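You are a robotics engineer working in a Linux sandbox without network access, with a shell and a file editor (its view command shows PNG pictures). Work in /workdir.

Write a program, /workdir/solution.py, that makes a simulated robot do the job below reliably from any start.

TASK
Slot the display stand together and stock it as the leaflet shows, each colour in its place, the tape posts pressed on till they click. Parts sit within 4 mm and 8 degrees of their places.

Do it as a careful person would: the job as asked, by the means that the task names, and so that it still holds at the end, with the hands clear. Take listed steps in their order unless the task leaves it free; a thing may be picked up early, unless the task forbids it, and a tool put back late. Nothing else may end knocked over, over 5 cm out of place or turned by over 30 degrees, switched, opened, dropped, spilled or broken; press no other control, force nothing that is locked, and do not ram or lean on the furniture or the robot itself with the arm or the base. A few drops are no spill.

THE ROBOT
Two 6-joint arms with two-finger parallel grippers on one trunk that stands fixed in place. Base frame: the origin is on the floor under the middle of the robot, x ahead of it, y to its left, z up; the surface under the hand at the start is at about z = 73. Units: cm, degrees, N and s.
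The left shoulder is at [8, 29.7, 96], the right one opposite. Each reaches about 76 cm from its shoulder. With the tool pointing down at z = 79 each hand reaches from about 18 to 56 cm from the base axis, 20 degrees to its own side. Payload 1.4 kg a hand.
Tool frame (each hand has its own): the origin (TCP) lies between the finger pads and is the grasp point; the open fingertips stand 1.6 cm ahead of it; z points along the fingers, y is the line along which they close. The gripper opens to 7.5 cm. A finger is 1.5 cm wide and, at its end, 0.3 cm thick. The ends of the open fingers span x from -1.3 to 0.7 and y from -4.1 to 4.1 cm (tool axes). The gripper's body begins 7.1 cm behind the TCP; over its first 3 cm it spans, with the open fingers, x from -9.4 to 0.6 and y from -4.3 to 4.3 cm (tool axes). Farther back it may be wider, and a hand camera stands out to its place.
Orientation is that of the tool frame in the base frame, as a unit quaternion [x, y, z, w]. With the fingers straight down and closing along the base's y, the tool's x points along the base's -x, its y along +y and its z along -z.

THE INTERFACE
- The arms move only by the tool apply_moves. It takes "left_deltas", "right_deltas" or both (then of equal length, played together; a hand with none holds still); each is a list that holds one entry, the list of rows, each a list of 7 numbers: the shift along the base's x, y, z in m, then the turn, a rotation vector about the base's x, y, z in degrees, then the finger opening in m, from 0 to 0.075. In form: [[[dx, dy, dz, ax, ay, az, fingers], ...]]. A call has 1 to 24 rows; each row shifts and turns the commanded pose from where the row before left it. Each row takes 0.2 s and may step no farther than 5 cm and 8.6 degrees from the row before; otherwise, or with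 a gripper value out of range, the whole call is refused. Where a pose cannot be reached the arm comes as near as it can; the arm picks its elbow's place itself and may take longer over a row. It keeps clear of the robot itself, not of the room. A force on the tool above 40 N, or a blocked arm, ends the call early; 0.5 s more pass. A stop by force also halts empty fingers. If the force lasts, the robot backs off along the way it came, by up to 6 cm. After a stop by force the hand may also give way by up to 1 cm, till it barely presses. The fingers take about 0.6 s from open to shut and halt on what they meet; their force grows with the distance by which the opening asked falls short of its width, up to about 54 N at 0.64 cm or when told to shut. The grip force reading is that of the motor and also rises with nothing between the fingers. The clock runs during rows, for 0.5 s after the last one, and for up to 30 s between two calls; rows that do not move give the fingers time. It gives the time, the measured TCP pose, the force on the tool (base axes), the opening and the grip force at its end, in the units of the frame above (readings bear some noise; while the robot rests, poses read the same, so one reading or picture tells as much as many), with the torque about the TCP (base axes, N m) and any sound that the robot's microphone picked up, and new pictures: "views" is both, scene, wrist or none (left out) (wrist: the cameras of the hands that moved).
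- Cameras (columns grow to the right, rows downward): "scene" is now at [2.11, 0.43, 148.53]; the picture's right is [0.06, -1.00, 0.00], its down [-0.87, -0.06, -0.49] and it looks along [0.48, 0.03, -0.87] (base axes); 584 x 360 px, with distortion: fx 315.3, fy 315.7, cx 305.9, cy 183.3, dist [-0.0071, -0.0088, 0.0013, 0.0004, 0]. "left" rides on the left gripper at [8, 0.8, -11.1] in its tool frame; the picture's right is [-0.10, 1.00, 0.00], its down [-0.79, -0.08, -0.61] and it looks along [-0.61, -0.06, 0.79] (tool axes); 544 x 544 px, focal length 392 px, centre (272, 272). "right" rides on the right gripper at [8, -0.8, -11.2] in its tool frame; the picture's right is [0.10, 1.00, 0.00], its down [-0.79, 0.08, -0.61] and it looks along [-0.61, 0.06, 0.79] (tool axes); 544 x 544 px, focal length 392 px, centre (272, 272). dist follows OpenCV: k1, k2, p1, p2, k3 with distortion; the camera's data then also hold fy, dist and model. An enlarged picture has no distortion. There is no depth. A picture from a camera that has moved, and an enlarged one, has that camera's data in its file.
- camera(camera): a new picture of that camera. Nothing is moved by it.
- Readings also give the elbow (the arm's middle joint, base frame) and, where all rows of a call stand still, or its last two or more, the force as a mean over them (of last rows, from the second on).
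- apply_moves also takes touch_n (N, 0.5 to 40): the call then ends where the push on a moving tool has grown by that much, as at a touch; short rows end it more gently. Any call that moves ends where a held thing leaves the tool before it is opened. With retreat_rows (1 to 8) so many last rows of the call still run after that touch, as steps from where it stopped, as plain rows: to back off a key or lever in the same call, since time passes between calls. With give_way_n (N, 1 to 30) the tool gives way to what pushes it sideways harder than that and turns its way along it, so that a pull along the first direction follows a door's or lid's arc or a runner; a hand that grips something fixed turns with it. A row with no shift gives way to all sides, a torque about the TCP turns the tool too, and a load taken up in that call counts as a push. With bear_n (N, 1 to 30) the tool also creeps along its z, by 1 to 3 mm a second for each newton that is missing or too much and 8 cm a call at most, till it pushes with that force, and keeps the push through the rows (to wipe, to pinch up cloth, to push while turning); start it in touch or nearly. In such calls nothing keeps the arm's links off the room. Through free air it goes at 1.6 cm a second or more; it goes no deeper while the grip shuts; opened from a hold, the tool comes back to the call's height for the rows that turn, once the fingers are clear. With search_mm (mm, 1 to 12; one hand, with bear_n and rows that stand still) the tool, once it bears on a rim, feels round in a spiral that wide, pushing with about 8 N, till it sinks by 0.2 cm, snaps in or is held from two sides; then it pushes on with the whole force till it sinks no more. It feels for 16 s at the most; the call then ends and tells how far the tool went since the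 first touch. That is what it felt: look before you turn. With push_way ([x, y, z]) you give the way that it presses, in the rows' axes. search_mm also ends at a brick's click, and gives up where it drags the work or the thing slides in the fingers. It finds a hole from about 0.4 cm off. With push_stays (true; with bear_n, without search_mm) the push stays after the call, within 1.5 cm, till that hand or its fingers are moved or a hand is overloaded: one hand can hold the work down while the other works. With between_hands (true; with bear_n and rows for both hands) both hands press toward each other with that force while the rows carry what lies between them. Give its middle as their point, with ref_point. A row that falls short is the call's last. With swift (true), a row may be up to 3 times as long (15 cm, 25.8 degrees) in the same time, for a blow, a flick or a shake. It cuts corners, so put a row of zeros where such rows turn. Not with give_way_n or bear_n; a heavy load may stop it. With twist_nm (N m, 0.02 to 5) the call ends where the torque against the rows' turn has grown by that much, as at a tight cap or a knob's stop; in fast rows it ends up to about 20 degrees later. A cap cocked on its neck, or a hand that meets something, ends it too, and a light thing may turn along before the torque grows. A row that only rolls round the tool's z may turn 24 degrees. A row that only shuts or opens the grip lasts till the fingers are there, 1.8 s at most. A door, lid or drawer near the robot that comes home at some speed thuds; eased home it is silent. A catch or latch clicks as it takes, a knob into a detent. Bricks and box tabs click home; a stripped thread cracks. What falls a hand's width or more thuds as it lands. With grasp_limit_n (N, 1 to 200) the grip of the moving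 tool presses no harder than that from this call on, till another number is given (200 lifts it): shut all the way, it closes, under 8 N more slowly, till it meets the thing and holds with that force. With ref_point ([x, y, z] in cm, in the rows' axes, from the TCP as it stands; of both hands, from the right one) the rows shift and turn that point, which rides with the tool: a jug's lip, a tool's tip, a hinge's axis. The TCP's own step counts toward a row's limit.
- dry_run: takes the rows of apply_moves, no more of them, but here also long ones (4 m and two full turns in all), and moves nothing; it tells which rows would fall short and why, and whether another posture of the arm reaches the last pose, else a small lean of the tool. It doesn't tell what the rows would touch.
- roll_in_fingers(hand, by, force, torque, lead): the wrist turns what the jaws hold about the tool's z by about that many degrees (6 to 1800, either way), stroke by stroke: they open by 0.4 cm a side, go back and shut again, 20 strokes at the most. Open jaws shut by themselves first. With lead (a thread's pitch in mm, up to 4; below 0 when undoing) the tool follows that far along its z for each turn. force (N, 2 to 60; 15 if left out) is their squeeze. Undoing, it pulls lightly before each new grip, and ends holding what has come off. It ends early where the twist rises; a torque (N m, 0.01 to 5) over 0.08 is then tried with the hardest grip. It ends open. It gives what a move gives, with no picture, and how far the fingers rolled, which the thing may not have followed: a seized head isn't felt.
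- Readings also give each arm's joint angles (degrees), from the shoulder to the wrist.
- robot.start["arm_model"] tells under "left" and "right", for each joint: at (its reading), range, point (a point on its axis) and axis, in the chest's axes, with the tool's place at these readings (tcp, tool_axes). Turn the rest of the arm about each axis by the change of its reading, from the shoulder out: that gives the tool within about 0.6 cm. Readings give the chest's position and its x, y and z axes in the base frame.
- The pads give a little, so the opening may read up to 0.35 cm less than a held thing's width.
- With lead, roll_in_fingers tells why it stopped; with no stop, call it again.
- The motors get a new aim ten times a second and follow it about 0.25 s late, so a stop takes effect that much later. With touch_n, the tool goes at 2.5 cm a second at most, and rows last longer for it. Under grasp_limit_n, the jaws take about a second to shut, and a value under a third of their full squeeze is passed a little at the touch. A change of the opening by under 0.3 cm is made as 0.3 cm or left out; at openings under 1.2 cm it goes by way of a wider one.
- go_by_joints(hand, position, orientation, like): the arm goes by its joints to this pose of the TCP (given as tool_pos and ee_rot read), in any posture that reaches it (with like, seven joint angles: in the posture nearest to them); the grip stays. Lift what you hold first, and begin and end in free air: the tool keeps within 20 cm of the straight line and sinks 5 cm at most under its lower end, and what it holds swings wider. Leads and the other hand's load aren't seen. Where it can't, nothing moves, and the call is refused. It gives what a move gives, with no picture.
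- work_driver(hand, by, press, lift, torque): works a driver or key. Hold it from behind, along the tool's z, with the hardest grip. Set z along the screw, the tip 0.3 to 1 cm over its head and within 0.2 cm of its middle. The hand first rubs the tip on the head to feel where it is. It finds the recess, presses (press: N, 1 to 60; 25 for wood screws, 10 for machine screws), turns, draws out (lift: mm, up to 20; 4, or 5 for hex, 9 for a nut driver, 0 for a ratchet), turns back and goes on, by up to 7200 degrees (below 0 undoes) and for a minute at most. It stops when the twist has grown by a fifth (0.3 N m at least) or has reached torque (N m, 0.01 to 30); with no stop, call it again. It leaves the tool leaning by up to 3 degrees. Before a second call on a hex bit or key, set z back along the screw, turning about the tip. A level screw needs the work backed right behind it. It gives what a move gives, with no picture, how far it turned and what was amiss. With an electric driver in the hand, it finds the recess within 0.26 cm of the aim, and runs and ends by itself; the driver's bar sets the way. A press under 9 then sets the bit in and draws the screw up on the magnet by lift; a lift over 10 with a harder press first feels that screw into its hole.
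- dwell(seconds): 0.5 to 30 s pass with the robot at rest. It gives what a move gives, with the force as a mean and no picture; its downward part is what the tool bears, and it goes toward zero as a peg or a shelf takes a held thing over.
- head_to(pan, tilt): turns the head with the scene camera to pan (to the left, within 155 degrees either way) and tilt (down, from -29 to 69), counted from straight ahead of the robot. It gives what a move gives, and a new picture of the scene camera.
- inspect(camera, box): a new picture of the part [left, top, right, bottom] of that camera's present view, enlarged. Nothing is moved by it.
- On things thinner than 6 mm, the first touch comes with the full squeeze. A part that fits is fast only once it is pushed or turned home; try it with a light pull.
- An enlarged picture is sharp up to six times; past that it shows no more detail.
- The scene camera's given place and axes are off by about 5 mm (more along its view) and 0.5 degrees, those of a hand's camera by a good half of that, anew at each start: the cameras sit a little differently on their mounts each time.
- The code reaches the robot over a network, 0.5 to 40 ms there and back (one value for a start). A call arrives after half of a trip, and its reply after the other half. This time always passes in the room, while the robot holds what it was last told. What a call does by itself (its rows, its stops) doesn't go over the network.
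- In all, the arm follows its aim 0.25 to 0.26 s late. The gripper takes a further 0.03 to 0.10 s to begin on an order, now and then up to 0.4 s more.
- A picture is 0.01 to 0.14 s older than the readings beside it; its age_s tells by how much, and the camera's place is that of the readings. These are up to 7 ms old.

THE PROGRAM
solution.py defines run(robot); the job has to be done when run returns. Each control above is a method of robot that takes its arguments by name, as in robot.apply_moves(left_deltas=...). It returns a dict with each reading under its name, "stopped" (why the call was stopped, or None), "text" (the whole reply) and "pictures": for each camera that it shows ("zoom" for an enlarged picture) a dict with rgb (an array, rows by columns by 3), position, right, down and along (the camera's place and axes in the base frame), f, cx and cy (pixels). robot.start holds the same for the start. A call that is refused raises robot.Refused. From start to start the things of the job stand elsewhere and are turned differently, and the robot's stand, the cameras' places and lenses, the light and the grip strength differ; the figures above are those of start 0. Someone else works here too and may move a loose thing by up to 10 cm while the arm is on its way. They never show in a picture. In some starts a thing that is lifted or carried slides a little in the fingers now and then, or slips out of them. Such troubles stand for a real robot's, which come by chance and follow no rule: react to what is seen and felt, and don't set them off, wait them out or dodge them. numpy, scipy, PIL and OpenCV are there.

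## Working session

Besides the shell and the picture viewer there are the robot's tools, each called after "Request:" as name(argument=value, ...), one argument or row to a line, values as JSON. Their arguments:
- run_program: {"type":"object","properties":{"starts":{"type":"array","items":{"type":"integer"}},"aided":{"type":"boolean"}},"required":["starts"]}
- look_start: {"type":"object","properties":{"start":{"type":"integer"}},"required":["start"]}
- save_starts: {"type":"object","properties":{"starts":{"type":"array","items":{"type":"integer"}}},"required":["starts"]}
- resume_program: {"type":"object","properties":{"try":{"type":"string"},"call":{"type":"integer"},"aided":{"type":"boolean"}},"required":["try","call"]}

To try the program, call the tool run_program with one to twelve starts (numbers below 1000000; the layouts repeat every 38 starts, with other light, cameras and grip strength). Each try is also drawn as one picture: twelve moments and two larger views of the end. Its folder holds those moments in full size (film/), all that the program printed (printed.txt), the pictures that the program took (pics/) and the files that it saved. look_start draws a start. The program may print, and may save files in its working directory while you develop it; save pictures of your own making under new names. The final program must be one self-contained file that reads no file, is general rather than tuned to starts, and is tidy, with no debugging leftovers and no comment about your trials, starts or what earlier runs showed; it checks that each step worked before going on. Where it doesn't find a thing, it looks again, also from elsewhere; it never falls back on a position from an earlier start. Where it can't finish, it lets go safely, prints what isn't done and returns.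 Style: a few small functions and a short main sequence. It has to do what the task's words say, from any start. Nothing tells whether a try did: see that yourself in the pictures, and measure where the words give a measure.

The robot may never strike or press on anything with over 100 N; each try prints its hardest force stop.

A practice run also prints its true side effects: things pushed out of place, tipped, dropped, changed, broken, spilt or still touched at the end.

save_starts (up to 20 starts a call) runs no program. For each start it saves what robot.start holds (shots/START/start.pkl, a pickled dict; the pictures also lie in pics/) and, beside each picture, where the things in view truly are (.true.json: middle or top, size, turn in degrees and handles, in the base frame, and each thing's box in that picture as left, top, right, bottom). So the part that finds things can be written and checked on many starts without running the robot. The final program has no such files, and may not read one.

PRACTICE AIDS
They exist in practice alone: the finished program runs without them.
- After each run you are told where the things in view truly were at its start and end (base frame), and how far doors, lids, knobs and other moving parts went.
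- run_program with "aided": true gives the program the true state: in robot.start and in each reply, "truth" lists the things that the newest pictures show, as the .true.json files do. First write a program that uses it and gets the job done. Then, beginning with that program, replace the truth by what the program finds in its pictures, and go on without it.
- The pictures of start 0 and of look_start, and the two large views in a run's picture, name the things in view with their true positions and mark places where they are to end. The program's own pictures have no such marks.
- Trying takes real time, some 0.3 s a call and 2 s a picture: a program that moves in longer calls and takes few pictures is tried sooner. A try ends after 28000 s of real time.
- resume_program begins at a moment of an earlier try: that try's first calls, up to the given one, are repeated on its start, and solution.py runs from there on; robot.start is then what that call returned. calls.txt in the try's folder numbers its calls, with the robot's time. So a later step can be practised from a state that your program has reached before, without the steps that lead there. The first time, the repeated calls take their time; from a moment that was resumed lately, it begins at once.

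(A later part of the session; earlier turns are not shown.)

```bash
cd /workdir && cat src/f_arm.py
```

```text
# ---------------------------------------------------------------- one arm, its hand and its camera

FINGER_END = np.array([-0.2, 0, 1.6])
PLAY = np.diag([0.13, 0.13, 0.13, 0.3, 0.3, 0.3]) ** 2  # what the learnt offsets leave unexplained


class Trouble(Exception):
    """A step went otherwise than planned and has to be begun again."""


def corners(low, high):
    return np.array([(x, y, z) for x in (low[0], high[0]) for y in (low[1], high[1]) for z in (low[2], high[2])], float)


def hand_hulls(width):
    """Convex pieces of the gripper, in tool axes."""
    cuts = [corners((back, 0, z), (0.6, thick, z)) for back, thick, z in
            ((-0.95, 0.33, 1.62), (-3.3, 0.8, -1.2), (-6.3, 2.7, -4.4), (-9.4, 2.7, -7))]
    fingers = [(np.r_[a, b] + Y * width / 2) * [1, s, 1] for a, b in zip(cuts, cuts[1:]) for s in (-1, 1)]
    return fingers + [corners((-9.4, -6, -9), (0.7, 6, -6.6))]


class Arm:
    """Steers by joint angles, since friction and give act joint by joint, and learns how far the readings are off."""

    def __init__(self, robot, side):
        self.robot, self.side, self.name = robot, side, "left" if side > 0 else "right"
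        self.lag = np.array([[-0.45, -1.7, -0.8, -0.7, -0.8, -0.6], [0.4, 1.6, 0.5, 0.7, 0.8, 0.6]])
        self.offsets, self.local = np.zeros(15), np.eye(4)
        self.unsure = np.diag([0.7, 0.7, 0.7, 1.2, 1.2, 1.2, 0.2, 0.2, 0.2, 0.5, 0.5, 0.5, 0.6, 0.6, 0.3]) ** 2
        self.opening, self.gain, self.wrench, self.held, self.hold = 7.5, 1.0, np.zeros(6), None, None
        self.read(robot.start)
        self.aim, self.synced = self.q, False
        self.mount = inv(chain(side, self.q)[0]) @ View(robot.start["pictures"][self.name]).T

    def read(self, reply):
        """Joins the joint readings with the finer reading of the tool's pose."""
        q = np.delete(reply[self.name + "_joint angles"], 2)
        T = pose(reply[self.name + "_tool_pos"], Rotation.from_quat(reply[self.name + "_ee_rot"]).as_matrix())
        weight = np.array([60, 60, 60, 14, 14, 14.0])
        J = jacobian(self.side, q) * weight[:, None]
        self.q = q + np.linalg.solve(J.T @ J + 200 * np.eye(6), J.T @ (gap(chain(self.side, q)[0], T) * weight))
        self.width, self.text = reply[self.name + "_grip_width"], reply["text"]

    def effect(self, q):
        """How the offsets (of the joints, the tool and the shoulder) move the tool."""
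        return np.c_[jacobian(self.side, q), np.kron(np.eye(2), chain(self.side, q)[0][:3, :3]), np.eye(6)[:, :3]]

    def hand(self, q=None):
        """Where the tool truly is, as far as is known."""
        q = self.q if q is None else q
        T = chain(self.side, q)[0]
        return twist(self.effect(q) @ self.offsets, T[:3, 3]) @ T @ self.local

    def load(self):
        """What the hand holds, as a list of bodies."""
        return [(self.held.shape, self.hand() @ self.hold)] if self.held else []

    def joints(self, T):
        q, spare = joints_for(self.side, T)
        for _ in range(2):
            q, spare = joints_for(self.side, T @ inv(self.hand(q)) @ chain(self.side, q)[0])
        if spare < -12:
            raise Trouble("out of reach")
        return q.clip(LOWEST, HIGHEST)

    def bend(self, q, wrench=np.zeros(6)):
        """How far the command must lead the joints to carry the load and to bring this force (N) and torque (N cm) to bear."""
        load = np.r_[0, 0, self.held.weight if self.held else 0, 0, 0, 0]
        return np.degrees(jacobian(self.side, q).T @ ((wrench + load) * np.repeat([np.degrees(1), 1], 3)) / 100 / STIFFNESS)

    def aims(self, path, bends):
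        """Commands that lead along a path of joint angles, ahead of it by the joints' friction."""
        path = np.r_[[self.q], path]
        ways = np.r_[path[1:2] - path[:1], np.diff(path, axis=0)] * (len(path) - 1)
        lags = np.where(ways > 0.1, self.lag[1], np.where(ways < -0.1, self.lag[0], self.lag.mean(0)))
        aims = (path + lags + bends).clip(LOWEST, HIGHEST)
        return np.r_[aims, aims[-1:]]

    def rows(self, aims):
        poses = [chain(self.side, q)[0] for q in np.r_[[self.aim], aims]]
        self.aim = aims[-1]
        return [[*(gap(A, B) * [0.01, 0.01, 0.01, 1, 1, 1]), self.opening / 100] for A, B in zip(poses, poses[1:])]

    def play(self, aims, **options):
        """Sends joint commands, with as many rows between them as the limits of a row ask for."""
        dense = []
        for a, b in zip(np.r_[[self.aim], aims], aims):
            step = gap(chain(self.side, a)[0], chain(self.side, b)[0])
            count = int(max(np.linalg.norm(step[:3]) / 4, np.linalg.norm(step[3:]) / 7.5)) + 1
            dense += list(np.linspace(a, b, count + 1)[1:])
        for first in range(0, len(dense), 24):
            reply = self.robot.apply_moves(**{self.name + "_deltas": [self.rows(dense[first:first + 24])]}, **options)
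            self.after(reply)
        return reply

    def after(self, reply):
        self.read(reply)
        if reply["stopped"] or self.name + " hand out of reach" in reply["text"]:
            self.aim, self.synced = self.q, False
            raise Trouble(reply["stopped"] or "out of reach")

    def follow(self, path, learn=True):
        """Goes along a path through free air, and learns the friction from where it ends."""
        start, self.wrench = self.q, np.zeros(6)
        way = path[-1] - (path[-2] if len(path) > 1 else start)
        self.play(self.aims(path, [self.bend(q) for q in np.r_[[start], path]]))
        for j in np.nonzero(learn & (abs(way) * len(path) > 0.1))[0]:
            ahead = self.aim[j] - self.q[j] - self.bend(self.q)[j] - self.lag[int(way[j] > 0), j]
            moved = (self.q[j] - start[j]) * np.sign(way[j]) > 0.25
            self.lag[int(way[j] > 0), j] += np.clip(0.6 * ahead, -0.7, 0.7) if moved else 0.1 * np.sign(way[j])

    def push(self, T, forces=(), rows=4, sway=()):
        """Works in touch: goes toward T, ever ready to sink, and brings forces to bear, each given with its point.

        Then come the further forces of sway, a list for each row.
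        """
        down = np.linalg.solve(jacobian(self.side, self.q), np.r_[-Z, 0, 0, 0])
        lag = self.lag.mean(0) + np.ptp(self.lag, axis=0) / 2 * (down / 0.3).clip(-1, 1)
        goal, wrench = self.joints(T), self.wrench_of(forces)
        steps = list(zip(np.linspace(self.q, goal, rows + 1), np.linspace(self.wrench, wrench, rows + 1)))[1:]
        steps += [(goal, wrench + self.wrench_of(more)) for more in list(sway) + [()]]
        self.wrench = wrench
        return self.play(np.clip([q + lag + self.bend(q, load) for q, load in steps], LOWEST, HIGHEST))

    def wrench_of(self, forces):
        return sum((np.r_[force, np.cross(point - self.hand()[:3, 3], force)] for point, force in forces), np.zeros(6))

    def poise(self, T, miss, tries=16):
        """Runs up to T with all joints, so that friction is alike each time, till miss() comes out below 1."""
        goal, self.wrench = self.joints(T), np.zeros(6)
        J, joints = jacobian(self.side, goal), np.arange(6)
        ahead = min(itertools.product((0, 1), (1,), *[(0, 1)] * 4),
                    key=lambda way: np.linalg.norm(J @ (2 * np.array(way) - 1) * [1, 1, 0, 0.1, 0.1, 0.1]))
        back = goal - (2 * np.array(ahead) - 1)
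        for count in range(tries):
            aims = [back + self.lag[1 - np.array(ahead), joints]] * 2 + list(np.linspace(back, goal, 5) + self.lag[ahead, joints])
            self.play(np.clip(aims + aims[-1:] + self.bend(goal), LOWEST, HIGHEST))
            self.lag[ahead, joints] += (goal - self.q).clip(-0.8, 0.8) / min(count + 1.2, 3)
            if miss() < 1 + count / 8:
                break

    def dip_line(self, point):
        """How the point moves for each cm that the shoulder alone lowers it."""
        _, joints, axes = chain(self.side, self.q)
        way = np.cross(axes[1], point - joints[1])
        return way / -way[2], np.degrees(1 / -way[2])

    def dip(self, point, depth):
        """Lowers the point with the shoulder alone, which keeps it on a known line."""
        rest = (self.aim + self.q + self.lag.mean(0) + self.bend(self.q)) / 2
        aims = np.tile(rest, (5, 1))
        aims[:, 1] = self.aim[1] + np.array([0, 1, 2, 3, 3]) / 3 * depth * self.dip_line(point)[1]
        self.play(aims.clip(LOWEST, HIGHEST))

    def line(self, T, step):
        start = self.hand()
        way = gap(start, T)
        count = int(max(np.linalg.norm(way[:3]) / step, np.linalg.norm(way[3:]) / (3 * step))) + 1
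        return np.array([self.joints(twist(way * (k + 1) / count, start[:3, 3]) @ start) for k in range(count)])

    def go(self, T, step=0.8, learn=True):
        """Moves the tool straight to T, by step (cm) in each row."""
        self.follow(self.line(T, step), learn)

    def reach(self, T, within=0.1):
        """Goes to T and makes up for what friction has left of the way."""
        for _ in range(4):
            self.go(T)
            if np.linalg.norm(gap(self.hand(), T) * [1, 1, 1, 0.1, 0.1, 0.1]) < within:
                break

    def jump(self, T):
        self.read(self.robot.go_by_joints(hand=self.name, position=T[:3, 3],
                                          orientation=Rotation.from_matrix(T[:3, :3]).as_quat()))
        self.aim, self.synced = joints_for(self.side, T)[0], True

    def grip(self, opening, **options):
        self.opening = opening
        self.play(np.array([self.aim] * 3), **options)

    def home(self):
        return pose([15, 54 * self.side, 98], pointing(70 * self.side, 10))

    def view(self, focus=None):
        """A picture of the hand camera with the gripper masked; enlarged round the points of focus."""
        T = self.hand()
        if focus is None:
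            view = View(self.robot.camera(camera=self.name)["pictures"][self.name], self.gain)
        else:
            view = View(self.robot.inspect(camera=self.name, box=self.box_round(focus))["pictures"]["zoom"], self.gain)
        view.T = T @ self.mount
        self.mask(view)
        return view

    def mask(self, view):
        for hull in hand_hulls(self.width + 0.15 * bool(self.held)):
            view.cover(apply(self.hand(), hull), int(view.f / 130))

    def box_round(self, points):
        local = apply(inv(self.hand() @ self.mount), points)
        pixels = (272 + 392 * local[:, :2] / local[:, 2:].clip(2)).clip(0, 544)
        half = np.clip(np.ptp(pixels, axis=0).max() / 2 + 32, 60, 272)
        middle = ((pixels.min(0) + pixels.max(0)) / 2).clip(half, 544 - half)
        return [int(v) for v in (*(middle - half), *(middle + half))]

    def doubt(self, slack=0.0):
        """How far the hand may be from where the readings put it, against things known to within slack (cm)."""
        A = self.effect(self.q)
        return 1.3 * np.linalg.cholesky(A @ self.unsure @ A.T + PLAY + np.diag(slack * np.repeat([1, 2], 3)) ** 2)

    def sight(self, views, bodies):
        """Tells from things whose places are known where the hand truly is, and learns the offsets from it."""
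        T, A = self.hand(), self.effect(self.q)
        play, match = locate(views, bodies, T[:3, 3], self.doubt())
        if match < 0.45:
            return False
        true, self.local = inv(play.motion()) @ T, np.eye(4)
        gain = self.unsure @ A.T @ np.linalg.inv(A @ self.unsure @ A.T + PLAY + play.spread)
        self.offsets = self.offsets + gain @ gap(self.hand(), true)
        self.unsure = self.unsure - gain @ A @ self.unsure + 0.02 ** 2 * np.eye(15)
        self.local = inv(self.hand()) @ true
        for view in views:
            view.T = true @ self.mount
        return True

    def find_fingertips(self):
        """Sets the camera's place on the hand right by the open fingertips. Needs a plain background."""
        tips = np.array([(0.5, s * (self.width / 2 + 0.2), 1.55) for s in (-1, 1)])
        view, rays = self.view(apply(self.hand(), tips)), []
        view.T = self.mount
        for tip in tips:
            pixels = view.pixels(tip) + np.dstack(np.meshgrid(*[np.arange(-25, 25, 0.25) * view.f / 392] * 2))
            light = view.sample(view.rgb.max(2), pixels)
            dark = np.percentile(light[-40:], 8)
            finger = (light < dark + 0.4 * (np.median(light[:40]) - dark)).astype(np.uint8)
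            labels = cv2.connectedComponents(cv2.morphologyEx(finger, cv2.MORPH_OPEN, np.ones((5, 5))))[1]
            row, column = np.nonzero(labels == np.bincount(labels[-1], labels[-1] > 0).argmax())
            end = pixels[row, column][row <= row.min() + 8].mean(0)
            rays.append(self.mount[:3, :3] @ unit(np.r_[(end - view.centre) / view.f, 1]))
        reach, miss = np.linalg.lstsq(np.c_[-rays[0], rays[1]], tips[1] - tips[0], rcond=None)[:2]
        place = tips.mean(0) - (reach[:, None] * rays).mean(0)
        if miss[0] > 0.12 ** 2 or np.linalg.norm(place - self.mount[:3, 3]) > 1.1:
            return False
        self.mount = pose(place, self.mount[:3, :3])
        return True
```

```bash
cd /workdir && cat src/a_geom.py src/d_kin.py src/d_parts.py src/e_survey.py
```

```text
import contextlib
import itertools

import cv2
import numpy as np
from scipy.spatial.transform import Rotation

cv2.setNumThreads(1)
X, Y, Z = np.eye(3)
RNG = np.random.default_rng(0)


# ---------------------------------------------------------------- poses

def rot(axis, degrees):
    return Rotation.from_rotvec(np.asarray(axis, float) * degrees, degrees=True).as_matrix()


def pose(p=(0, 0, 0), R=np.eye(3)):
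    T = np.eye(4)
    T[:3, :3], T[:3, 3] = R, p
    return T


def inv(T):
    return pose(-T[:3, :3].T @ T[:3, 3], T[:3, :3].T)


def apply(T, points):
    return np.asarray(points, float) @ T[:3, :3].T + T[:3, 3]


def unit(v):
    return v / np.maximum(np.linalg.norm(v, axis=-1, keepdims=True), 1e-9)


def shifted(T, shift):
    return pose(T[:3, 3] + shift, T[:3, :3])


def twist(step, pivot):
    """The motion that shifts pivot by step[:3] (cm) and turns about it by step[3:] (degrees)."""
    R = rot(step[3:], 1)
    return pose(pivot + step[:3] - R @ pivot, R)


def gap(A, B):
    """Shift and turn, in base axes, that lead from pose A to pose B."""
    return np.r_[B[:3, 3] - A[:3, 3], Rotation.from_matrix(B[:3, :3] @ A[:3, :3].T).as_rotvec(degrees=True)]


def yaw_of(T):
    return np.degrees(np.arctan2(T[1, 0], T[0, 0]))


def tilt_of(T):
    return np.degrees(np.arccos(np.clip(T[2, 2], -1, 1)))


def wrap(angle, period=360):
    return (angle + period / 2) % period - period / 2
# ---------------------------------------------------------------- the arm's kinematics

LOWEST = np.array([-146, -86, 4, -86.5, 4, -116.5])
HIGHEST = np.array([171, 116, 156, 86.5, 176, 116.5])
STIFFNESS = np.array([80, 80, 80, 10, 10, 10.0])  # N m per radian
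WRIST_TO_TCP = np.array([4.4, 0, 16.63])


def turn(index, degrees):
    """The rotation about base axis number index."""
    c, s, R = np.cos(np.radians(degrees)), np.sin(np.radians(degrees)), np.eye(3)
    a, b = (index + 1) % 3, (index + 2) % 3
    R[a, a], R[a, b], R[b, a], R[b, b] = c, -s, s, c
    return R


def chain(side, q):
    """Tool pose, and a point on and the axis of each joint. side is 1 for the left arm, -1 for the right."""
    p, R, points, axes = np.array([6, 30.0 * side, 96]), np.eye(3), [], []
    links = ((2, 0, 0), (0, 0, 26.4), (-6, 0, 24.5), (0, 0, 7.4), (0, 0, 0), (0, 0, 0))
    for angle, index, sign, link in zip(q, (2, 1, 1, 1, 0, 1), (-side, 1, 1, 1, -side, 1), links):
        points.append(p)
        axes.append(sign * R[:, index])
        R = R @ turn(index, sign * angle)
        p = p + R @ link
    R = R @ turn(0, 90 * side)
    return pose(p + R @ WRIST_TO_TCP, R), np.array(points), np.array(axes)


def jacobian(side, q):
    """Shift (cm) and turn (degrees) of the tool for a degree of each joint."""
    T, points, axes = chain(side, q)
    return np.c_[np.radians(np.cross(axes, T[:3, 3] - points)), axes].T


def joints_for(side, T):
    """Joint angles for a tool pose, and the degrees to spare to the nearest limit (below 0: out of reach)."""
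    wrist = apply(T, -WRIST_TO_TCP) - [6, 30 * side, 96]
    yaw = np.degrees(np.arctan2(wrist[1], wrist[0]))
    M = turn(2, -yaw) @ T[:3, :3] @ turn(0, -90 * side)
    pitch = np.arctan2(-side * M[0, 1], -side * M[2, 1]) % (2 * np.pi)
    out, up = np.hypot(*wrist[:2]) - 2 - 7.4 * np.sin(pitch), wrist[2] - 7.4 * np.cos(pitch)
    upper, fore = 26.4, np.hypot(6, 24.5)
    stretch = (out ** 2 + up ** 2 - upper ** 2 - fore ** 2) / (2 * upper * fore)
    bend = np.arccos(np.clip(stretch, -1, 1))
    shoulder = np.arctan2(out, up) - np.arctan2(fore * np.sin(bend), upper + fore * np.cos(bend))
    elbow = bend + np.arctan2(6, 24.5)
    q = np.r_[-side * yaw, np.degrees([shoulder, elbow, pitch - shoulder - elbow, np.arccos(np.clip(M[1, 1], -1, 1)),
                                       np.arctan2(-side * M[1, 0], side * M[1, 2])])]
    return q, min((q - LOWEST).min(), (HIGHEST - q).min(), np.degrees(bend) - 22 - 100 * max(0, stretch - 1))


def pointing(azimuth, lean):
    """Fingers down, then leant outward by lean toward azimuth; they close along a level line."""
    return turn(2, azimuth) @ turn(1, -lean) @ np.diag([-1.0, 1, -1])
# ---------------------------------------------------------------- the kit (cm; each part's origin is the middle of its underside)

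TABLE = 73.0
MAT = np.array([90, 120, 95.0])  # all colours are given for a light in which the table's mat shows like this
WOOD = (188, 152, 92)
TABS, STEPS = (-5.97, -0.67, 4.63), (3.91, 7.41, 10.91)


def base_shape():
    shape = Shape(WOOD, 0.7)
    shape.block(10, 12, 0, 1.8)
    for y in (-9.5, 9.5):
        shape.rim(square(0, y, 7.04, 0.34, 1.8), Z, hole=True)
    return shape


def side_shape():
    shape = Shape(WOOD, 0.6)
    outline = [(-8.5, 1.26), (-6.95, 1.26), (-6.95, 0.15), (-6.8, 0), (6.8, 0), (6.95, 0.15), (6.95, 1.26), (9.62, 1.26),
               (9.62, 19.9), (8.84, 19.9), (8.84, 17.9), (8.16, 17.9), (8.16, 19.9), (7.37, 19.9), (7.37, STEPS[2])]
    shape.boxes = [[(-6.95, -0.3, 0), (6.95, 0.3, 1.3)], [(7.37, -0.3, 1.3), (9.62, 0.3, 19.9)]]
    for x, z, front, below in zip(TABS[::-1], STEPS[::-1], (2.05, -3.25, -8.5), STEPS[1::-1] + (None,)):
        outline += [(x + 1, z), (x + 1, z + 0.85), (x + 0.85, z + 1), (x - 0.85, z + 1), (x - 1, z + 0.85), (x - 1, z),
                    (front, z)] + [(front, below)] * bool(below)
        shape.boxes += [[(front, -0.3, 1.3), (7.37, 0.3, z)], [(x - 0.9, -0.3, z), (x + 0.9, 0.3, z + 1)]]
    shape.plate([(x, 0.3, z) for x, z in outline], -0.6 * Y)
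    return shape


def header_shape(colour):
    shape = Shape(colour, 0.6)
    half = [(9.15, 0), (9.15, 1.8), (9.85, 1.8), (9.85, 0), (11.5, 0), (11.5, 4.8), (11.27, 5.37), (10.7, 5.6)]
    shape.plate([(x, 0.3, z) for x, z in half + [(-x, z) for x, z in half[::-1]]], -0.6 * Y)
    shape.boxes = [[(-11.5, -0.3, 1.8), (11.5, 0.3, 5.6)], [(-9.15, -0.3, 0), (9.15, 0.3, 1.8)],
                   [(9.85, -0.3, 0), (11.5, 0.3, 1.8)], [(-11.5, -0.3, 0), (-9.85, 0.3, 1.8)]]
    return shape


def shelf_shape(colour, squares=(), pockets=(), pegs=()):
    shape = Shape(colour, 0.5)
    shape.block(11.5, 2.5, 0, 1)
    for x in (-9.5, 9.5):
        shape.rim(square(x, 0, 0.34, 1.05, 1), Z, hole=True)
    for x in squares:
        shape.rim(square(x, 0, 1.56, 1.56, 1), Z, hole=True)
    for x in pockets:
        shape.lathe(x, [(2, 1), (1.46, 1), (1.46, 0.4)])
    for x in pegs:
        shape.lathe(x, [(0, 1), (0.3, 1), (0.3, 1.93), (0, 1.93)])
    return shape


def round_shape(colour, *profiles):
    shape = Shape(colour, 0.35)
    for profile in profiles:
        shape.lathe(0, profile)
    return shape


def block_shape(colour, half_x, half_y, low, high):
    shape = Shape(colour, 0.35 if half_x < 2 else 1.0)
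    shape.block(half_x, half_y, low, high)
    return shape


POST = [[(0, 0), (1.38, 0), (1.38, 2.6), (1.18, 2.8), (0, 2.8)]]
ROLL = [[(1.55, 0), (2.1, 0), (2.1, 1.5), (1.55, 1.5), (1.55, 0)]]
JAR = [[(0, 0.03), (1.385, 0.03), (1.385, 2.8)], [(0, 2.8), (1.36, 2.8), (1.36, 3.73), (0, 3.73)]]


class Part:
    """A piece of the kit: T is where it is, seat where it belongs on the base, period the turn that leaves it alike."""

    def __init__(self, name, shape, period, seat=(0, 0, 0), seat_yaw=0):
        self.name, self.kind, self.shape, self.period = name, name.split()[-1], shape, period
        self.seat, self.T, self.seated = pose(seat, rot(Z, seat_yaw)), None, False
        self.weight = {"side": 0.9, "shelf": 0.6, "header": 0.45}.get(self.kind, 0.1)
        self.low, self.high = shape.rows[:, 0].min(0), shape.rows[:, 0].max(0)

    def body(self):
        return self.shape, self.T

    def middle(self):
        return apply(self.T, (self.low + self.high) / 2)


def make_kit():
    """The parts in the order of the leaflet's steps."""
    thirds, quarters = (5.6, 0, -5.6), (6.6, 2.2, -2.2, -6.6)
    kit = [Part("base", base_shape(), 180)]
    kit += [Part(name + " side", side_shape(), 360, (0, y, 0.54)) for name, y in (("right", -9.5), ("left", 9.5))]
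    kit += [Part("white shelf", shelf_shape((218, 226, 198), squares=thirds), 180, (TABS[0], 0, 4.45), 90),
            Part("pink shelf", shelf_shape((212, 131, 144), pockets=quarters), 180, (TABS[1], 0, 7.95), 90),
            Part("yellow shelf", shelf_shape((212, 187, 48), pegs=thirds), 180, (TABS[2], 0, 11.45), 90)]
    for name, y in zip(("left", "middle", "right"), thirds):
        kit.append(Part(name + " post", round_shape(WOOD, *POST), 0, (TABS[2], y, 12.45)))
    for (name, colour), y in zip({"teal": (58, 143, 126), "pink": (200, 128, 138), "purple": (108, 78, 140)}.items(), thirds):
        kit.append(Part(name + " roll", round_shape(colour, *ROLL), 0, (TABS[2], y, 12.45)))
    for (name, colour), y in zip({"red": (194, 72, 60), "gold": (208, 181, 74), "green": (82, 153, 78),
                                  "blue": (62, 108, 165)}.items(), quarters):
        kit.append(Part(name + " jar", round_shape(colour, *JAR), 0, (TABS[1], y, 8.35)))
    for (name, colour), y in zip({"orange": (195, 125, 42), "black": (44, 48, 43), "teal": (52, 138, 120)}.items(), thirds):
        kit.append(Part(name + " stamp", block_shape(colour, 1.46, 1.46, 0.38, 2.33), 90, (TABS[0], y, 4.85)))
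    return kit + [Part("header", header_shape((108, 70, 138)), 360, (8.5, 0, 16.64), -90)]
# ---------------------------------------------------------------- finding things on the table

CELL = 0.25
GRID = np.stack(np.meshgrid(np.arange(12, 90, CELL), np.arange(-64, 54, CELL), indexing="ij"), -1)


def likeness(rgb, colour, light=0.5):
    off = np.log(rgb.clip(0) + 12) - np.log(np.array(colour) + 12.0)
    mean = off.mean(-1, keepdims=True)
    return np.exp(-((off - mean) ** 2).sum(-1) / 0.04 - (mean[..., 0] / light) ** 2)


def from_above(views, z):
    """The views laid out on the level z as a map over GRID; black where nothing shows."""
    points = np.dstack([GRID, np.full(GRID.shape[:2], z)])
    total, weight = 0, 1e-6
    for view in views:
        pixels = view.pixels(points)
        shows = view.sample(view.free, pixels)[..., None].astype(np.float32)
        total, weight = total + shows * view.sample(view.smooth, pixels), weight + shows
    return total / weight


def mat_gain(rgb):
    """What brings a picture that shows the mat to the usual light."""
    red, green, blue = rgb.reshape(-1, 3).T + 1.0
    mat = (green > 1.06 * red) & (green > 1.04 * blue) & (green < 1.7 * red) & (green > 35)
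    return MAT / np.median(rgb.reshape(-1, 3)[mat], 0) if mat.mean() > 0.01 else np.ones(3)


def footprint(part, yaw, margin):
    reach = int((np.hypot(*part.high[:2]) + 1.5) / CELL)
    offsets = np.stack(np.meshgrid(*[np.arange(-reach, reach + 1) * CELL] * 2, indexing="ij"), -1) @ rot(Z, yaw)[:2, :2]
    if part.period == 0:
        radius = np.linalg.norm(offsets, axis=2)
        return ((radius < part.high[0] + margin) & (radius >= (part.kind == "roll") * (1.6 - margin))).astype(np.float32)
    return (abs(offsets) < part.high[:2] + margin).all(2).astype(np.float32)


def likely_poses(views, part, level, allowed, count):
    """Places where a patch of the part's colour and size stands out."""
    alike = likeness(from_above(views, level + part.high[2] * (1 if part.kind != "header" else 0.8)), part.shape.tint)
    yaws = {0: [0], 90: [0, 22, 45, 67]}.get(part.period, np.arange(-40, 41, 4))
    scores = []
    for yaw in yaws:
        inside = footprint(part, yaw, 0)
        around = footprint(part, yaw, 1.4) - footprint(part, yaw, 0.5)
        scores.append(cv2.filter2D(alike.astype(np.float32), -1, inside / inside.sum() - 0.8 * around / around.sum()))
    best, found = np.max(scores, 0) * allowed, []
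    while len(found) < count and best.max() > 0.06:
        cell = np.unravel_index(best.argmax(), best.shape)
        found.append((best[cell], pose(np.r_[GRID[cell], level], rot(Z, yaws[np.argmax([s[cell] for s in scores])]))))
        best[np.linalg.norm(GRID - GRID[cell], axis=2) < 2.5] = 0
    return found


def resting_doubt(part, shift, turn):
    return doubt([shift, shift, 0], [0, 0, turn if part.period else 0])


def find(views, part, others, allowed=1.0):
    """The part's pose on the table or in the rack, or None."""
    level, results = TABLE + 0.6 * (part.kind == "header"), []
    free = np.ones(GRID.shape[:2]) * allowed
    for other in others:
        local = apply(inv(other.T), np.dstack([GRID, np.full(GRID.shape[:2], other.T[2, 3])]))
        free[(abs(local[..., :2]) < other.high[:2] + 0.3).all(2)] = 0
    for score, T in likely_poses(views, part, level, free, 4):
        if not results or score > 0.4 * results[0][0]:
            play, match = locate(views, [(part.shape, T)], T[:3, 3], resting_doubt(part, 0.5, 9 if part.period == 90 else 2),
                                 [other.body() for other in others])
            results.append((score, match, play.motion() @ T))
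    score, match, T = max(results, key=lambda r: r[0] + 1.5 * r[1], default=(0, 0, None))
    return T if match > 0.5 else None
```

```bash
cd /workdir && cat src/g_room.py src/h_bench.py src/i_plan.py src/j_pick.py
```

```text
# ---------------------------------------------------------------- keeping clear

FINGER_BALLS = np.array([(0.4, 1.45, 0.15), (-0.8, 1.45, 0.15), (0.3, 0.1, 0.26), (-0.8, 0.1, 0.26), (-1.9, 0.1, 0.26),
                         (0.15, -1.3, 0.4), (-1.4, -1.3, 0.4), (-2.9, -1.3, 0.4), (-0.3, -2.8, 0.8), (-2, -2.8, 0.8),
                         (-3.8, -2.8, 0.8), (-0.8, -4.8, 1.3), (-3, -4.8, 1.3), (-5.4, -5, 1.3), (-8, -6.2, 1.3)])
BODY_BALLS = np.array([(x, y, -8.3, 2.0) for x in (-1.4, -4.4, -7.4) for y in (-2.6, 0, 2.6)]
                      + [(-4.4, 0, -12, 3.5), (-4.4, 0, -16.6, 3.8), (1.5, 0, -12.3, 1.5), (4.5, 0, -12.3, 1.3),
                         (8.3, 0, -12.2, 2.2)])


def arm_balls(side, q, width):
    """Balls (x, y, z, radius) that fill the forearm and the hand."""
    T, joints, _ = chain(side, q)
    x, z, radius = FINGER_BALLS.T
    hand = np.concatenate([np.c_[x, s * (width / 2 + radius), z, radius] for s in (-1, 1)] + [BODY_BALLS])
    links = np.r_[np.linspace(joints[2], joints[3], 5), joints[4:5]]
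    return np.r_[np.c_[apply(T, hand[:, :3]), hand[:, 3]], np.c_[links, np.full(len(links), 4.5)]]


def off_robot(balls):
    """The least gap between these balls and the robot's deck and shoulder columns."""
    x, y, z = balls[:, 0], abs(balls[:, 1]), balls[:, 2]
    gaps = [np.linalg.norm(out.clip(0), axis=1) + out.max(1).clip(max=0) - balls[:, 3]
            for out in (np.c_[x - 17, y - 44, z - 85.7], np.c_[np.hypot(x - 6, y - 30) - 6.5, z - 112])]
    return np.min(gaps)


class Room:
    """Distances to bodies, to balls and to the clutter, a list of (map of distances over GRID, height)."""

    def __init__(self, bodies, clutter, balls=()):
        solids = [(inv(T), np.array(box[0]), np.array(box[1]), False) for shape, T in bodies for box in shape.boxes]
        solids += [(inv(T), np.array([x - r, y - r, low]), np.array([x + r, y + r, high]), True)
                   for shape, T in bodies for x, y, r, low, high in shape.rounds]
        into, low, high, self.round = map(np.array, zip(*solids))
        self.turn, self.shift, self.half = into[:, :3, :3], into[:, :3, 3] - (low + high) / 2, (high - low) / 2
        self.clutter, self.balls = clutter, balls

    def distances(self, points):
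        local = points @ self.turn.transpose(0, 2, 1) + self.shift[:, None]
        out = abs(local) - self.half[:, None]
        out[self.round, :, :2] = 0.707 * (np.linalg.norm(local[self.round, :, :2], axis=2) - self.half[self.round, :1])[..., None]
        nearest = (np.linalg.norm(out.clip(0), axis=2) + out.max(2).clip(max=0)).min(0)
        cell = tuple(np.rint((points[:, :2] - GRID[0, 0]) / CELL).astype(int).clip(0, np.array(GRID.shape[:2]) - 1).T)
        for distance, top in self.clutter:
            nearest = np.minimum(nearest, np.hypot(distance[cell], (points[:, 2] - top).clip(0)))
        if len(self.balls):
            nearest = np.minimum(nearest, (np.linalg.norm(points[:, None] - self.balls[:, :3], axis=2) - self.balls[:, 3]).min(1))
        return nearest

    def clearance(self, side, q, width, carried=None):
        """The least gap between the room and the arm with the points (tool axes) that it carries."""
        balls = arm_balls(side, q, width)
        free = min((balls[:, 2] - balls[:, 3])[balls[:, 3] > 0.5].min() - TABLE, off_robot(balls[:-6]))
        if carried is not None:
            balls = np.r_[balls, np.c_[apply(chain(side, q)[0], carried), np.zeros(len(carried))]]
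        return min(free, (self.distances(balls[:, :3]) - balls[:, 3]).min())


def leg(side, a, b, step):
    """Joint angles on the way from a to b, about step (cm) apart."""
    count = int(max(np.linalg.norm(jacobian(side, (a + b) / 2)[:3] @ (b - a)), 0.4 * abs(b - a).max()) / step) + 1
    return np.linspace(a, b, count + 1)[1:]


def ways_out(side, q):
    """The posture itself, and postures above it and drawn back toward the shoulder."""
    T = chain(side, q)[0]
    back = unit(np.r_[[6, 30 * side] - T[:2, 3], 0])
    found = [joints_for(side, shifted(T, up * Z + pull * back)) for up, pull in
             ((4, 0), (8, 0), (13, 0), (3, 7), (8, 7), (14, 7), (3, 15), (9, 15), (15, 15))]
    return [q] + [q for q, spare in found if spare > 3]


def route(arm, goal, room):
    """The corners of a short way, in joint angles, that keeps clear of the room."""
    carried = apply(arm.hold, arm.held.shape.rows[::3, 0]) if arm.held else None
    ends = [(chain(arm.side, q)[0][:3, 3], room.clearance(arm.side, q, arm.width, carried)) for q in (arm.q, goal)]
    known = {}

    def shortfall(a, b):
        if (key := (*a, *b)) not in known:
            known[key] = 0.0
            for q in leg(arm.side, a, b, 2.0):
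                T = chain(arm.side, q)[0]
                wanted = min(3.0, *(free + 0.25 * np.linalg.norm(T[:3, 3] - p) for p, free in ends))
                low = 0 if carried is None else TABLE + 1 - apply(T, carried)[:, 2].min()
                known[key] = max(known[key], low, wanted - room.clearance(arm.side, q, arm.width, carried))
        return known[key]

    def length(way):
        return sum(len(leg(arm.side, a, b, 1.0)) + 3 for a, b in zip(way, way[1:]) if a is not b)

    best, least = None, np.inf
    goals = ways_out(arm.side, goal)
    for way in sorted(([arm.q, a, b, goal] for a in ways_out(arm.side, arm.q) for b in goals), key=length):
        short = max(shortfall(way[0], way[1]), shortfall(way[3], way[2]))
        short = max(short, shortfall(way[1], way[2])) if short < least else short
        if short < least:
            best, least = way, short - 0.1
        if least < 0.1:
            break
    return [b for a, b in zip(best, best[1:]) if a is not b], least
# ---------------------------------------------------------------- the bench: what stands where

class Bench:
    """All places are kept in the frame of the scene camera, which is levelled on the base and then stays still."""

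    def __init__(self, robot):
        self.robot, self.kit = robot, make_kit()
        self.base, self.header = self.kit[0], self.kit[-1]
        self.rack = Part("rack", block_shape((105, 120, 112), 9, 7.5, 0, 3), 180)
        self.left, self.right = self.arms = Arm(robot, 1), Arm(robot, -1)
        for arm in self.arms:
            arm.jump(arm.home())
        picture = robot.head_to(pan=0, tilt=56)["pictures"]["scene"]
        self.gain = mat_gain(from_above([View(picture)], TABLE))
        self.eye, self.size = View(picture, self.gain), np.array(picture["rgb"].shape[1::-1])
        self.clutter, self.mat = [], None

    def parts(self, *kinds):
        return [part for part in self.kit if part.kind in kinds]

    def placed(self):
        """All that stands somewhere."""
        held = [arm.held for arm in self.arms]
        return [part for part in self.kit + [self.rack] if part.T is not None and part not in held]

    def bodies(self, without=()):
        return [part.body() for part in self.placed() if part not in without]

    def room(self, without=()):
        return Room(self.bodies(without), self.clutter)

    def other(self, arm):
        return self.right if arm is self.left else self.left

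    def room_for(self, arm, without=()):
        """The room with the other arm in it."""
        other = self.other(arm)
        return Room(self.bodies(without) + other.load(), self.clutter, arm_balls(other.side, other.q, other.width) + [0, 0, 0, 1.5])

    def photograph(self, points, zoom):
        """Enlarged pictures of the scene camera that show all these points."""
        pixels, size, views = self.eye.pixels(np.array(points, float)).clip(0, self.size), self.size // zoom, []
        low = np.minimum(pixels.min(0), pixels.mean(0) - size / 2).clip(0, self.size - size)
        high = np.maximum(pixels.max(0), low + size)
        count = np.ceil((high - low - 8) / (size - 8) - 1e-6).astype(int)
        for left in np.linspace(low[0], high[0] - size[0], count[0]):
            for top in np.linspace(low[1], high[1] - size[1], count[1]):
                box = [int(left), int(top), int(left + size[0]), int(top + size[1])]
                views.append(View(self.robot.inspect(camera="scene", box=box)["pictures"]["zoom"], self.gain))
                views[-1].T = self.eye.T
        return views

    def whole_table(self):
        return self.photograph([(x, y, z) for x, z in ((18, 73), (84, 73), (84, 94)) for y in (-58, 48)], 3)

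    def level(self, views):
        seen = locate(views, [self.base.body()], self.base.T[:3, 3], doubt(0.7, 0.7))[0].motion() @ self.base.T
        self.base.T = pose([*seen[:2, 3], TABLE], rot(Z, yaw_of(seen)))
        self.eye.T = self.base.T @ inv(seen) @ self.eye.T
        for view in views:
            view.T = self.eye.T

    def survey(self):
        """Finds the whole kit as it lies at the start."""
        views = self.whole_table()
        self.base.T = find(views, self.base, [])
        if self.base.T is None:
            return False
        self.base.seated = True
        self.level(views)
        for part in self.parts("shelf") + [self.header] + self.parts("stamp", "jar", "roll", "post")[::-1]:
            part.T = find(views, part, [other for other in self.placed() if other is not part])
            if part is self.header and part.T is not None:
                self.find_rack(views)
        self.map_clutter(views)
        return all(part.T is not None for part in self.kit)

    def find_rack(self, views):
        self.rack.T = self.header.T @ pose((0.4, 5, -0.6))
        for side, y in zip(self.parts("side"), (5, 10)):
            side.T = self.header.T @ pose((0, y, 0))
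        for side in self.parts("side"):
            play, match = locate(views, [side.body()], side.T[:3, 3], doubt([0.5, 0.3, 0], [1, 0, 0.5]), self.bodies([side]))
            side.T = play.motion() @ side.T if match > 0.45 else None

    def map_clutter(self, views):
        """Maps the mat, and what covers it without belonging to the kit: low things, and the leaflet at the back."""
        bare = (likeness(from_above(views, TABLE), MAT, light=1.2) > 0.5).astype(np.uint8)
        labels, sizes = cv2.connectedComponentsWithStats(cv2.morphologyEx(bare, cv2.MORPH_OPEN, np.ones((5, 5))))[1:3]
        cells = np.argwhere(np.isin(labels, 1 + np.nonzero(sizes[1:, -1] > 40 / CELL ** 2)[0]))
        self.mat = cv2.fillConvexPoly(0 * bare, cv2.convexHull(cells[:, ::-1].astype(np.int32)), 1)
        strange = cv2.erode(self.mat, np.ones((5, 5))) * (1 - bare)
        for part in self.placed():
            shade = [self.eye.on_level(pixel, TABLE)[:2] for pixel in
                     self.eye.pixels(apply(part.T, corners(part.low - 0.4, part.high + 0.4)))]
            cv2.fillConvexPoly(strange, cv2.convexHull(((shade - GRID[0, 0]) / CELL)[:, ::-1].astype(np.int32)), 0)
        strange = cv2.morphologyEx(strange, cv2.MORPH_OPEN, np.ones((5, 5)))
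        behind = (GRID[..., 0] > self.base.T[0, 3] + 10).astype(np.uint8)
        self.clutter = [(CELL * cv2.distanceTransform(1 - cells, cv2.DIST_L2, 5), top)
                        for cells, top in ((strange, TABLE + 6), (strange * behind, TABLE + 32))]

    def travel(self, arm, T, without=()):
        """Takes the hand through free air to T."""
        if not arm.synced:
            arm.jump(chain(arm.side, arm.q)[0])
        arm.local = np.eye(4)
        way, shortfall = route(arm, arm.joints(T), self.room_for(arm, without))
        if shortfall > 2.5:
            raise Trouble("no free way")
        for corner in way:
            arm.follow(leg(arm.side, arm.q, corner, 2.5), learn=corner is way[-1])

    def park(self, arm):
        if np.linalg.norm(arm.hand()[:3, 3] - arm.home()[:3, 3]) > 6:
            self.travel(arm, arm.home())

    def calibrate(self, arm):
        """Lets the hand camera see its fingertips, and then the table from several places."""
        for azimuth, lean in ((20, 62), (0, 70), (-20, 66), (40, 50)):
            self.travel(arm, pose([36, (30 + azimuth / 4) * arm.side, 103], pointing(azimuth * arm.side, lean)))
            if arm.find_fingertips():
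                break
        seen, middle = 0, self.base.T[:3, 3]
        for azimuth, back, lean in ((20, 20, 12), (45, 24, 20), (-5, 22, 18), (30, 28, 25), (10, 14, 10)):
            spot = middle * [1, 1, 0] + [0, 6 * arm.side, 94] - rot(Z, -azimuth * arm.side) @ X * back
            T = pose(spot, pointing(-azimuth * arm.side, lean))
            if seen < 3 and joints_for(arm.side, T)[1] > 5 and self.room().clearance(arm.side, arm.joints(T), 7.5) > 3:
                self.travel(arm, T)
                if not seen:
                    arm.gain = 1.0
                    arm.gain = mat_gain(arm.view().rgb)
                seen += arm.sight([arm.view()], self.bodies())
        self.park(arm)
        return seen > 0
# ---------------------------------------------------------------- choosing grasps and places

GRIPS = {"side": [(2.9, 0, 4.6)], "header": [(0, 0, 3.1), (-3, 0, 3.1), (-6, 0, 3.1)], "shelf": [(0, 0, 0.05)],
         "post": [(0, 0, 0.6)], "roll": [(0, 0, 0.25)], "jar": [(0, 0, 1.6)], "stamp": [(0, 0, 0.95)]}
SMALL = ("post", "roll", "jar", "stamp")


def grasp_at(low_tip, lean):
    """The tool's pose with the fingers' ends at this point, their lower corner at its height."""
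    R = pointing(0, lean)
    return pose(low_tip + 0.7 * np.sin(np.radians(lean)) * Z - R @ FINGER_END, R)


def turns(part):
    return [pose(R=rot(Z, angle)) for angle in range(0, 360, part.period or 15)]


def ease(arm, T, rise, width, room):
    """1 for a tool pose that is well in reach and clear of the room, below 0 for one that can't be had."""
    q, spare = joints_for(arm.side, T)
    spare = min(spare, joints_for(arm.side, shifted(T, rise * Z))[1]) - 3
    if spare < 0:
        return spare / 25
    return min(1, spare / 25, room.clearance(arm.side, q, width) / 0.9) + spare / 500


class Plan:
    """The best way for one of the arms to take a part from start and to put it at goal."""

    def __init__(self, arms, part, start, goal, room_start, room_goal):
        self.worth, width = -np.inf, 2 * part.high[1]
        for arm, tip, lean in itertools.product(arms, GRIPS[part.kind], range(10, 60, 5)):
            grasp, ends = grasp_at(tip, lean), []
            for T, spare, room in ((goal, 0.7, room_goal), (start, 1.5, room_start)):
                if not ends or ends[0][0] > self.worth:
                    ends.append(max(((ease(arm, T @ turn @ grasp, 3.5, width + spare, room), index)
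                                     for index, turn in enumerate(turns(part)))))
            worth = min(ends)[0] + 0.1 * max(ends)[0] * (min(ends)[0] > 0) - lean / 250 - abs(tip[0]) / 40
            if len(ends) == 2 and worth > self.worth:
                self.worth, self.arm, self.grasp = worth, arm, grasp
                self.turn_goal, self.turn_start = (turns(part)[index] for _, index in ends)


def plan_ahead(bench, part, start, site):
    """The plan for the part once its turn has come, with the base at site."""
    number = bench.kit.index(part)
    bodies = [(other.shape, site @ other.seat) for other in bench.kit[:number]]
    bodies += [other.body() for other in bench.kit[number + 1:] + [bench.rack]
               if part.kind in SMALL or other.kind not in SMALL]
    room = Room(bodies, bench.clutter)
    return Plan(bench.arms, part, start, site @ part.seat, room, room)


def base_track(start, end, corner):
    """Poses of the base on its way, straight or first toward the robot and then sideways."""
    stops = [start] + [shifted(start, X * (end[0, 3] - start[0, 3]))] * corner + [end]
    return [twist(gap(A, B) * share, A[:3, 3]) @ A for A, B in zip(stops, stops[1:])
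            for share in np.linspace(0, 1, int(np.linalg.norm(gap(A, B))) + 2)[1:]]


def in_the_way(part, track):
    """Whether the base, or the hands that draw it, would come too near."""
    local = np.array([apply(inv(T), part.T[:3, 3]) for T in track])
    return np.linalg.norm((abs(local[:, :2]) - [10, 12]).clip(0), axis=1).min() < part.high[0] + 2.2


def choose_track(bench):
    """Where to draw the base so that the arms can fit all the big parts, with little to clear away."""
    start, rim = bench.base.T, bench.base.shape.rows[:, 0] * [1, 1, 0] + 0.5 * Z
    room = bench.room([bench.base] + bench.parts(*SMALL))
    wanted = min(1.8, room.distances(apply(start, rim)).min() - 0.3)
    edge = GRID[..., 0][bench.mat[:, len(GRID[0]) // 2] > 0].min()
    options = [(0.0, [start])]
    for x, y, yaw, corner in itertools.product(np.arange(35, 52, 2.0), range(-12, 13, 2), (-10, 0, 10), (0, 1)):
        track = base_track(start, pose((x, y, TABLE), rot(Z, yaw)), corner)
        overhang = edge - apply(track[-1], rim)[:, 0].min()
        if overhang < 3.5 and room.distances(np.concatenate([apply(T, rim[::3]) for T in track[::-2]])).min() > wanted:
            moved = sum(in_the_way(part, track) for part in bench.parts(*SMALL))
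            options.append((0.15 + 0.03 * moved + 0.06 * max(overhang, 0) + abs(yaw) / 200 + 0.02 * corner, track))
    best, chosen = -np.inf, None
    for cost, track in sorted(options, key=lambda option: option[0]):
        worth = 0.7
        for part in (bench.header, bench.kit[1], bench.kit[5], bench.kit[2]):
            if worth - cost > best:
                worth = min(worth, plan_ahead(bench, part, part.T, track[-1]).worth)
        if worth - cost > best:
            best, chosen = worth - cost, track
    return chosen


def plan_aside(bench, part, track):
    """A plan that brings a small part to a free spot from which it can be fitted later, and that spot."""
    room = bench.room([part])
    inside = CELL * cv2.distanceTransform(bench.mat, cv2.DIST_L2, 5)
    spots = GRID[::4, ::4][inside[::4, ::4] > 3.5]
    spots = np.c_[spots, np.full(len(spots), TABLE)]
    free = np.minimum(room.distances(spots + 0.5 * Z), Room([(bench.base.shape, T) for T in track], []).distances(spots) - 1.2)
    cost = 0.03 * np.linalg.norm(spots - track[-1][:3, 3] + 8 * X, axis=1) - free.clip(max=part.high[0] + 3.5)
    best = None
    for _ in range(25):
        spot = pose(spots[cost.argmin()], track[-1][:3, :3])
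        if free[cost.argmin()] < part.high[0] + 1.6:
            break
        cost[np.linalg.norm(spots - spot[:3, 3], axis=1) < 3] = np.inf
        plan = Plan(bench.arms, part, part.T, spot, room, room)
        worth = min(plan.worth, plan_ahead(bench, part, spot, track[-1]).worth)
        if best is None or worth > best[0] + 0.05:
            best = worth, plan, spot
        if worth > 0.2:
            break
    if best is None or best[1].worth < -0.15:
        raise Trouble("no free spot")
    return best[1:]
# ---------------------------------------------------------------- taking and letting go

def outline(part, T):
    return apply(T, corners(part.low, part.high))


def drawn_back(part, T):
    """From a grasp at T, the pose in which the fingers are clear of the part."""
    if part.kind == "side":
        return shifted(T @ pose((0, 0, -8)), 1.5 * Z)
    return shifted(T, (part.high[2] - GRIPS[part.kind][0][2] + 1.6) * Z)


def look_at(bench, arm, part):
    """Makes sure, with the hand camera, that a loose part is where it is thought to be."""
    views = [arm.view()]
    arm.sight(views, bench.bodies())
    if part.kind in SMALL:
        views = [arm.view(outline(part, part.T))]
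    turn = 3 if part.kind in SMALL else 1
    play, match = locate(views, [part.body()], part.middle(), resting_doubt(part, 0.3, turn), bench.bodies([part]))
    if match < 0.45:
        raise Trouble(f"the {part.name} isn't where it was")
    part.T = play.motion() @ part.T


def pick(bench, part, plan):
    arm, width = plan.arm, 2 * part.high[1]
    bench.park(bench.other(arm))
    arm.opening = width + 1.5
    bench.travel(arm, drawn_back(part, part.T @ plan.turn_start @ plan.grasp))
    look_at(bench, arm, part)
    grasp = part.T @ plan.turn_start @ plan.grasp
    arm.reach(drawn_back(part, grasp), 0.2)
    arm.reach(grasp, 0.15)
    arm.grip(0)
    if abs(arm.width - width + 0.1) > 0.35:
        raise Trouble(f"missed the {part.name}")
    arm.held, arm.hold = part, inv(arm.hand()) @ part.T @ plan.turn_start @ inv(plan.turn_goal)
    arm.go(shifted(arm.hand(), 5 * Z), 0.5)


def let_go(bench, arm):
    part = arm.held
    part.T = arm.hand() @ arm.hold
    arm.push(arm.hand(), rows=3)
    arm.held = None
    arm.grip(2 * part.high[1] + (0.8 if part.kind in SMALL else 1.5))
    arm.go(drawn_back(part, arm.hand()), 0.5, learn=False)
```

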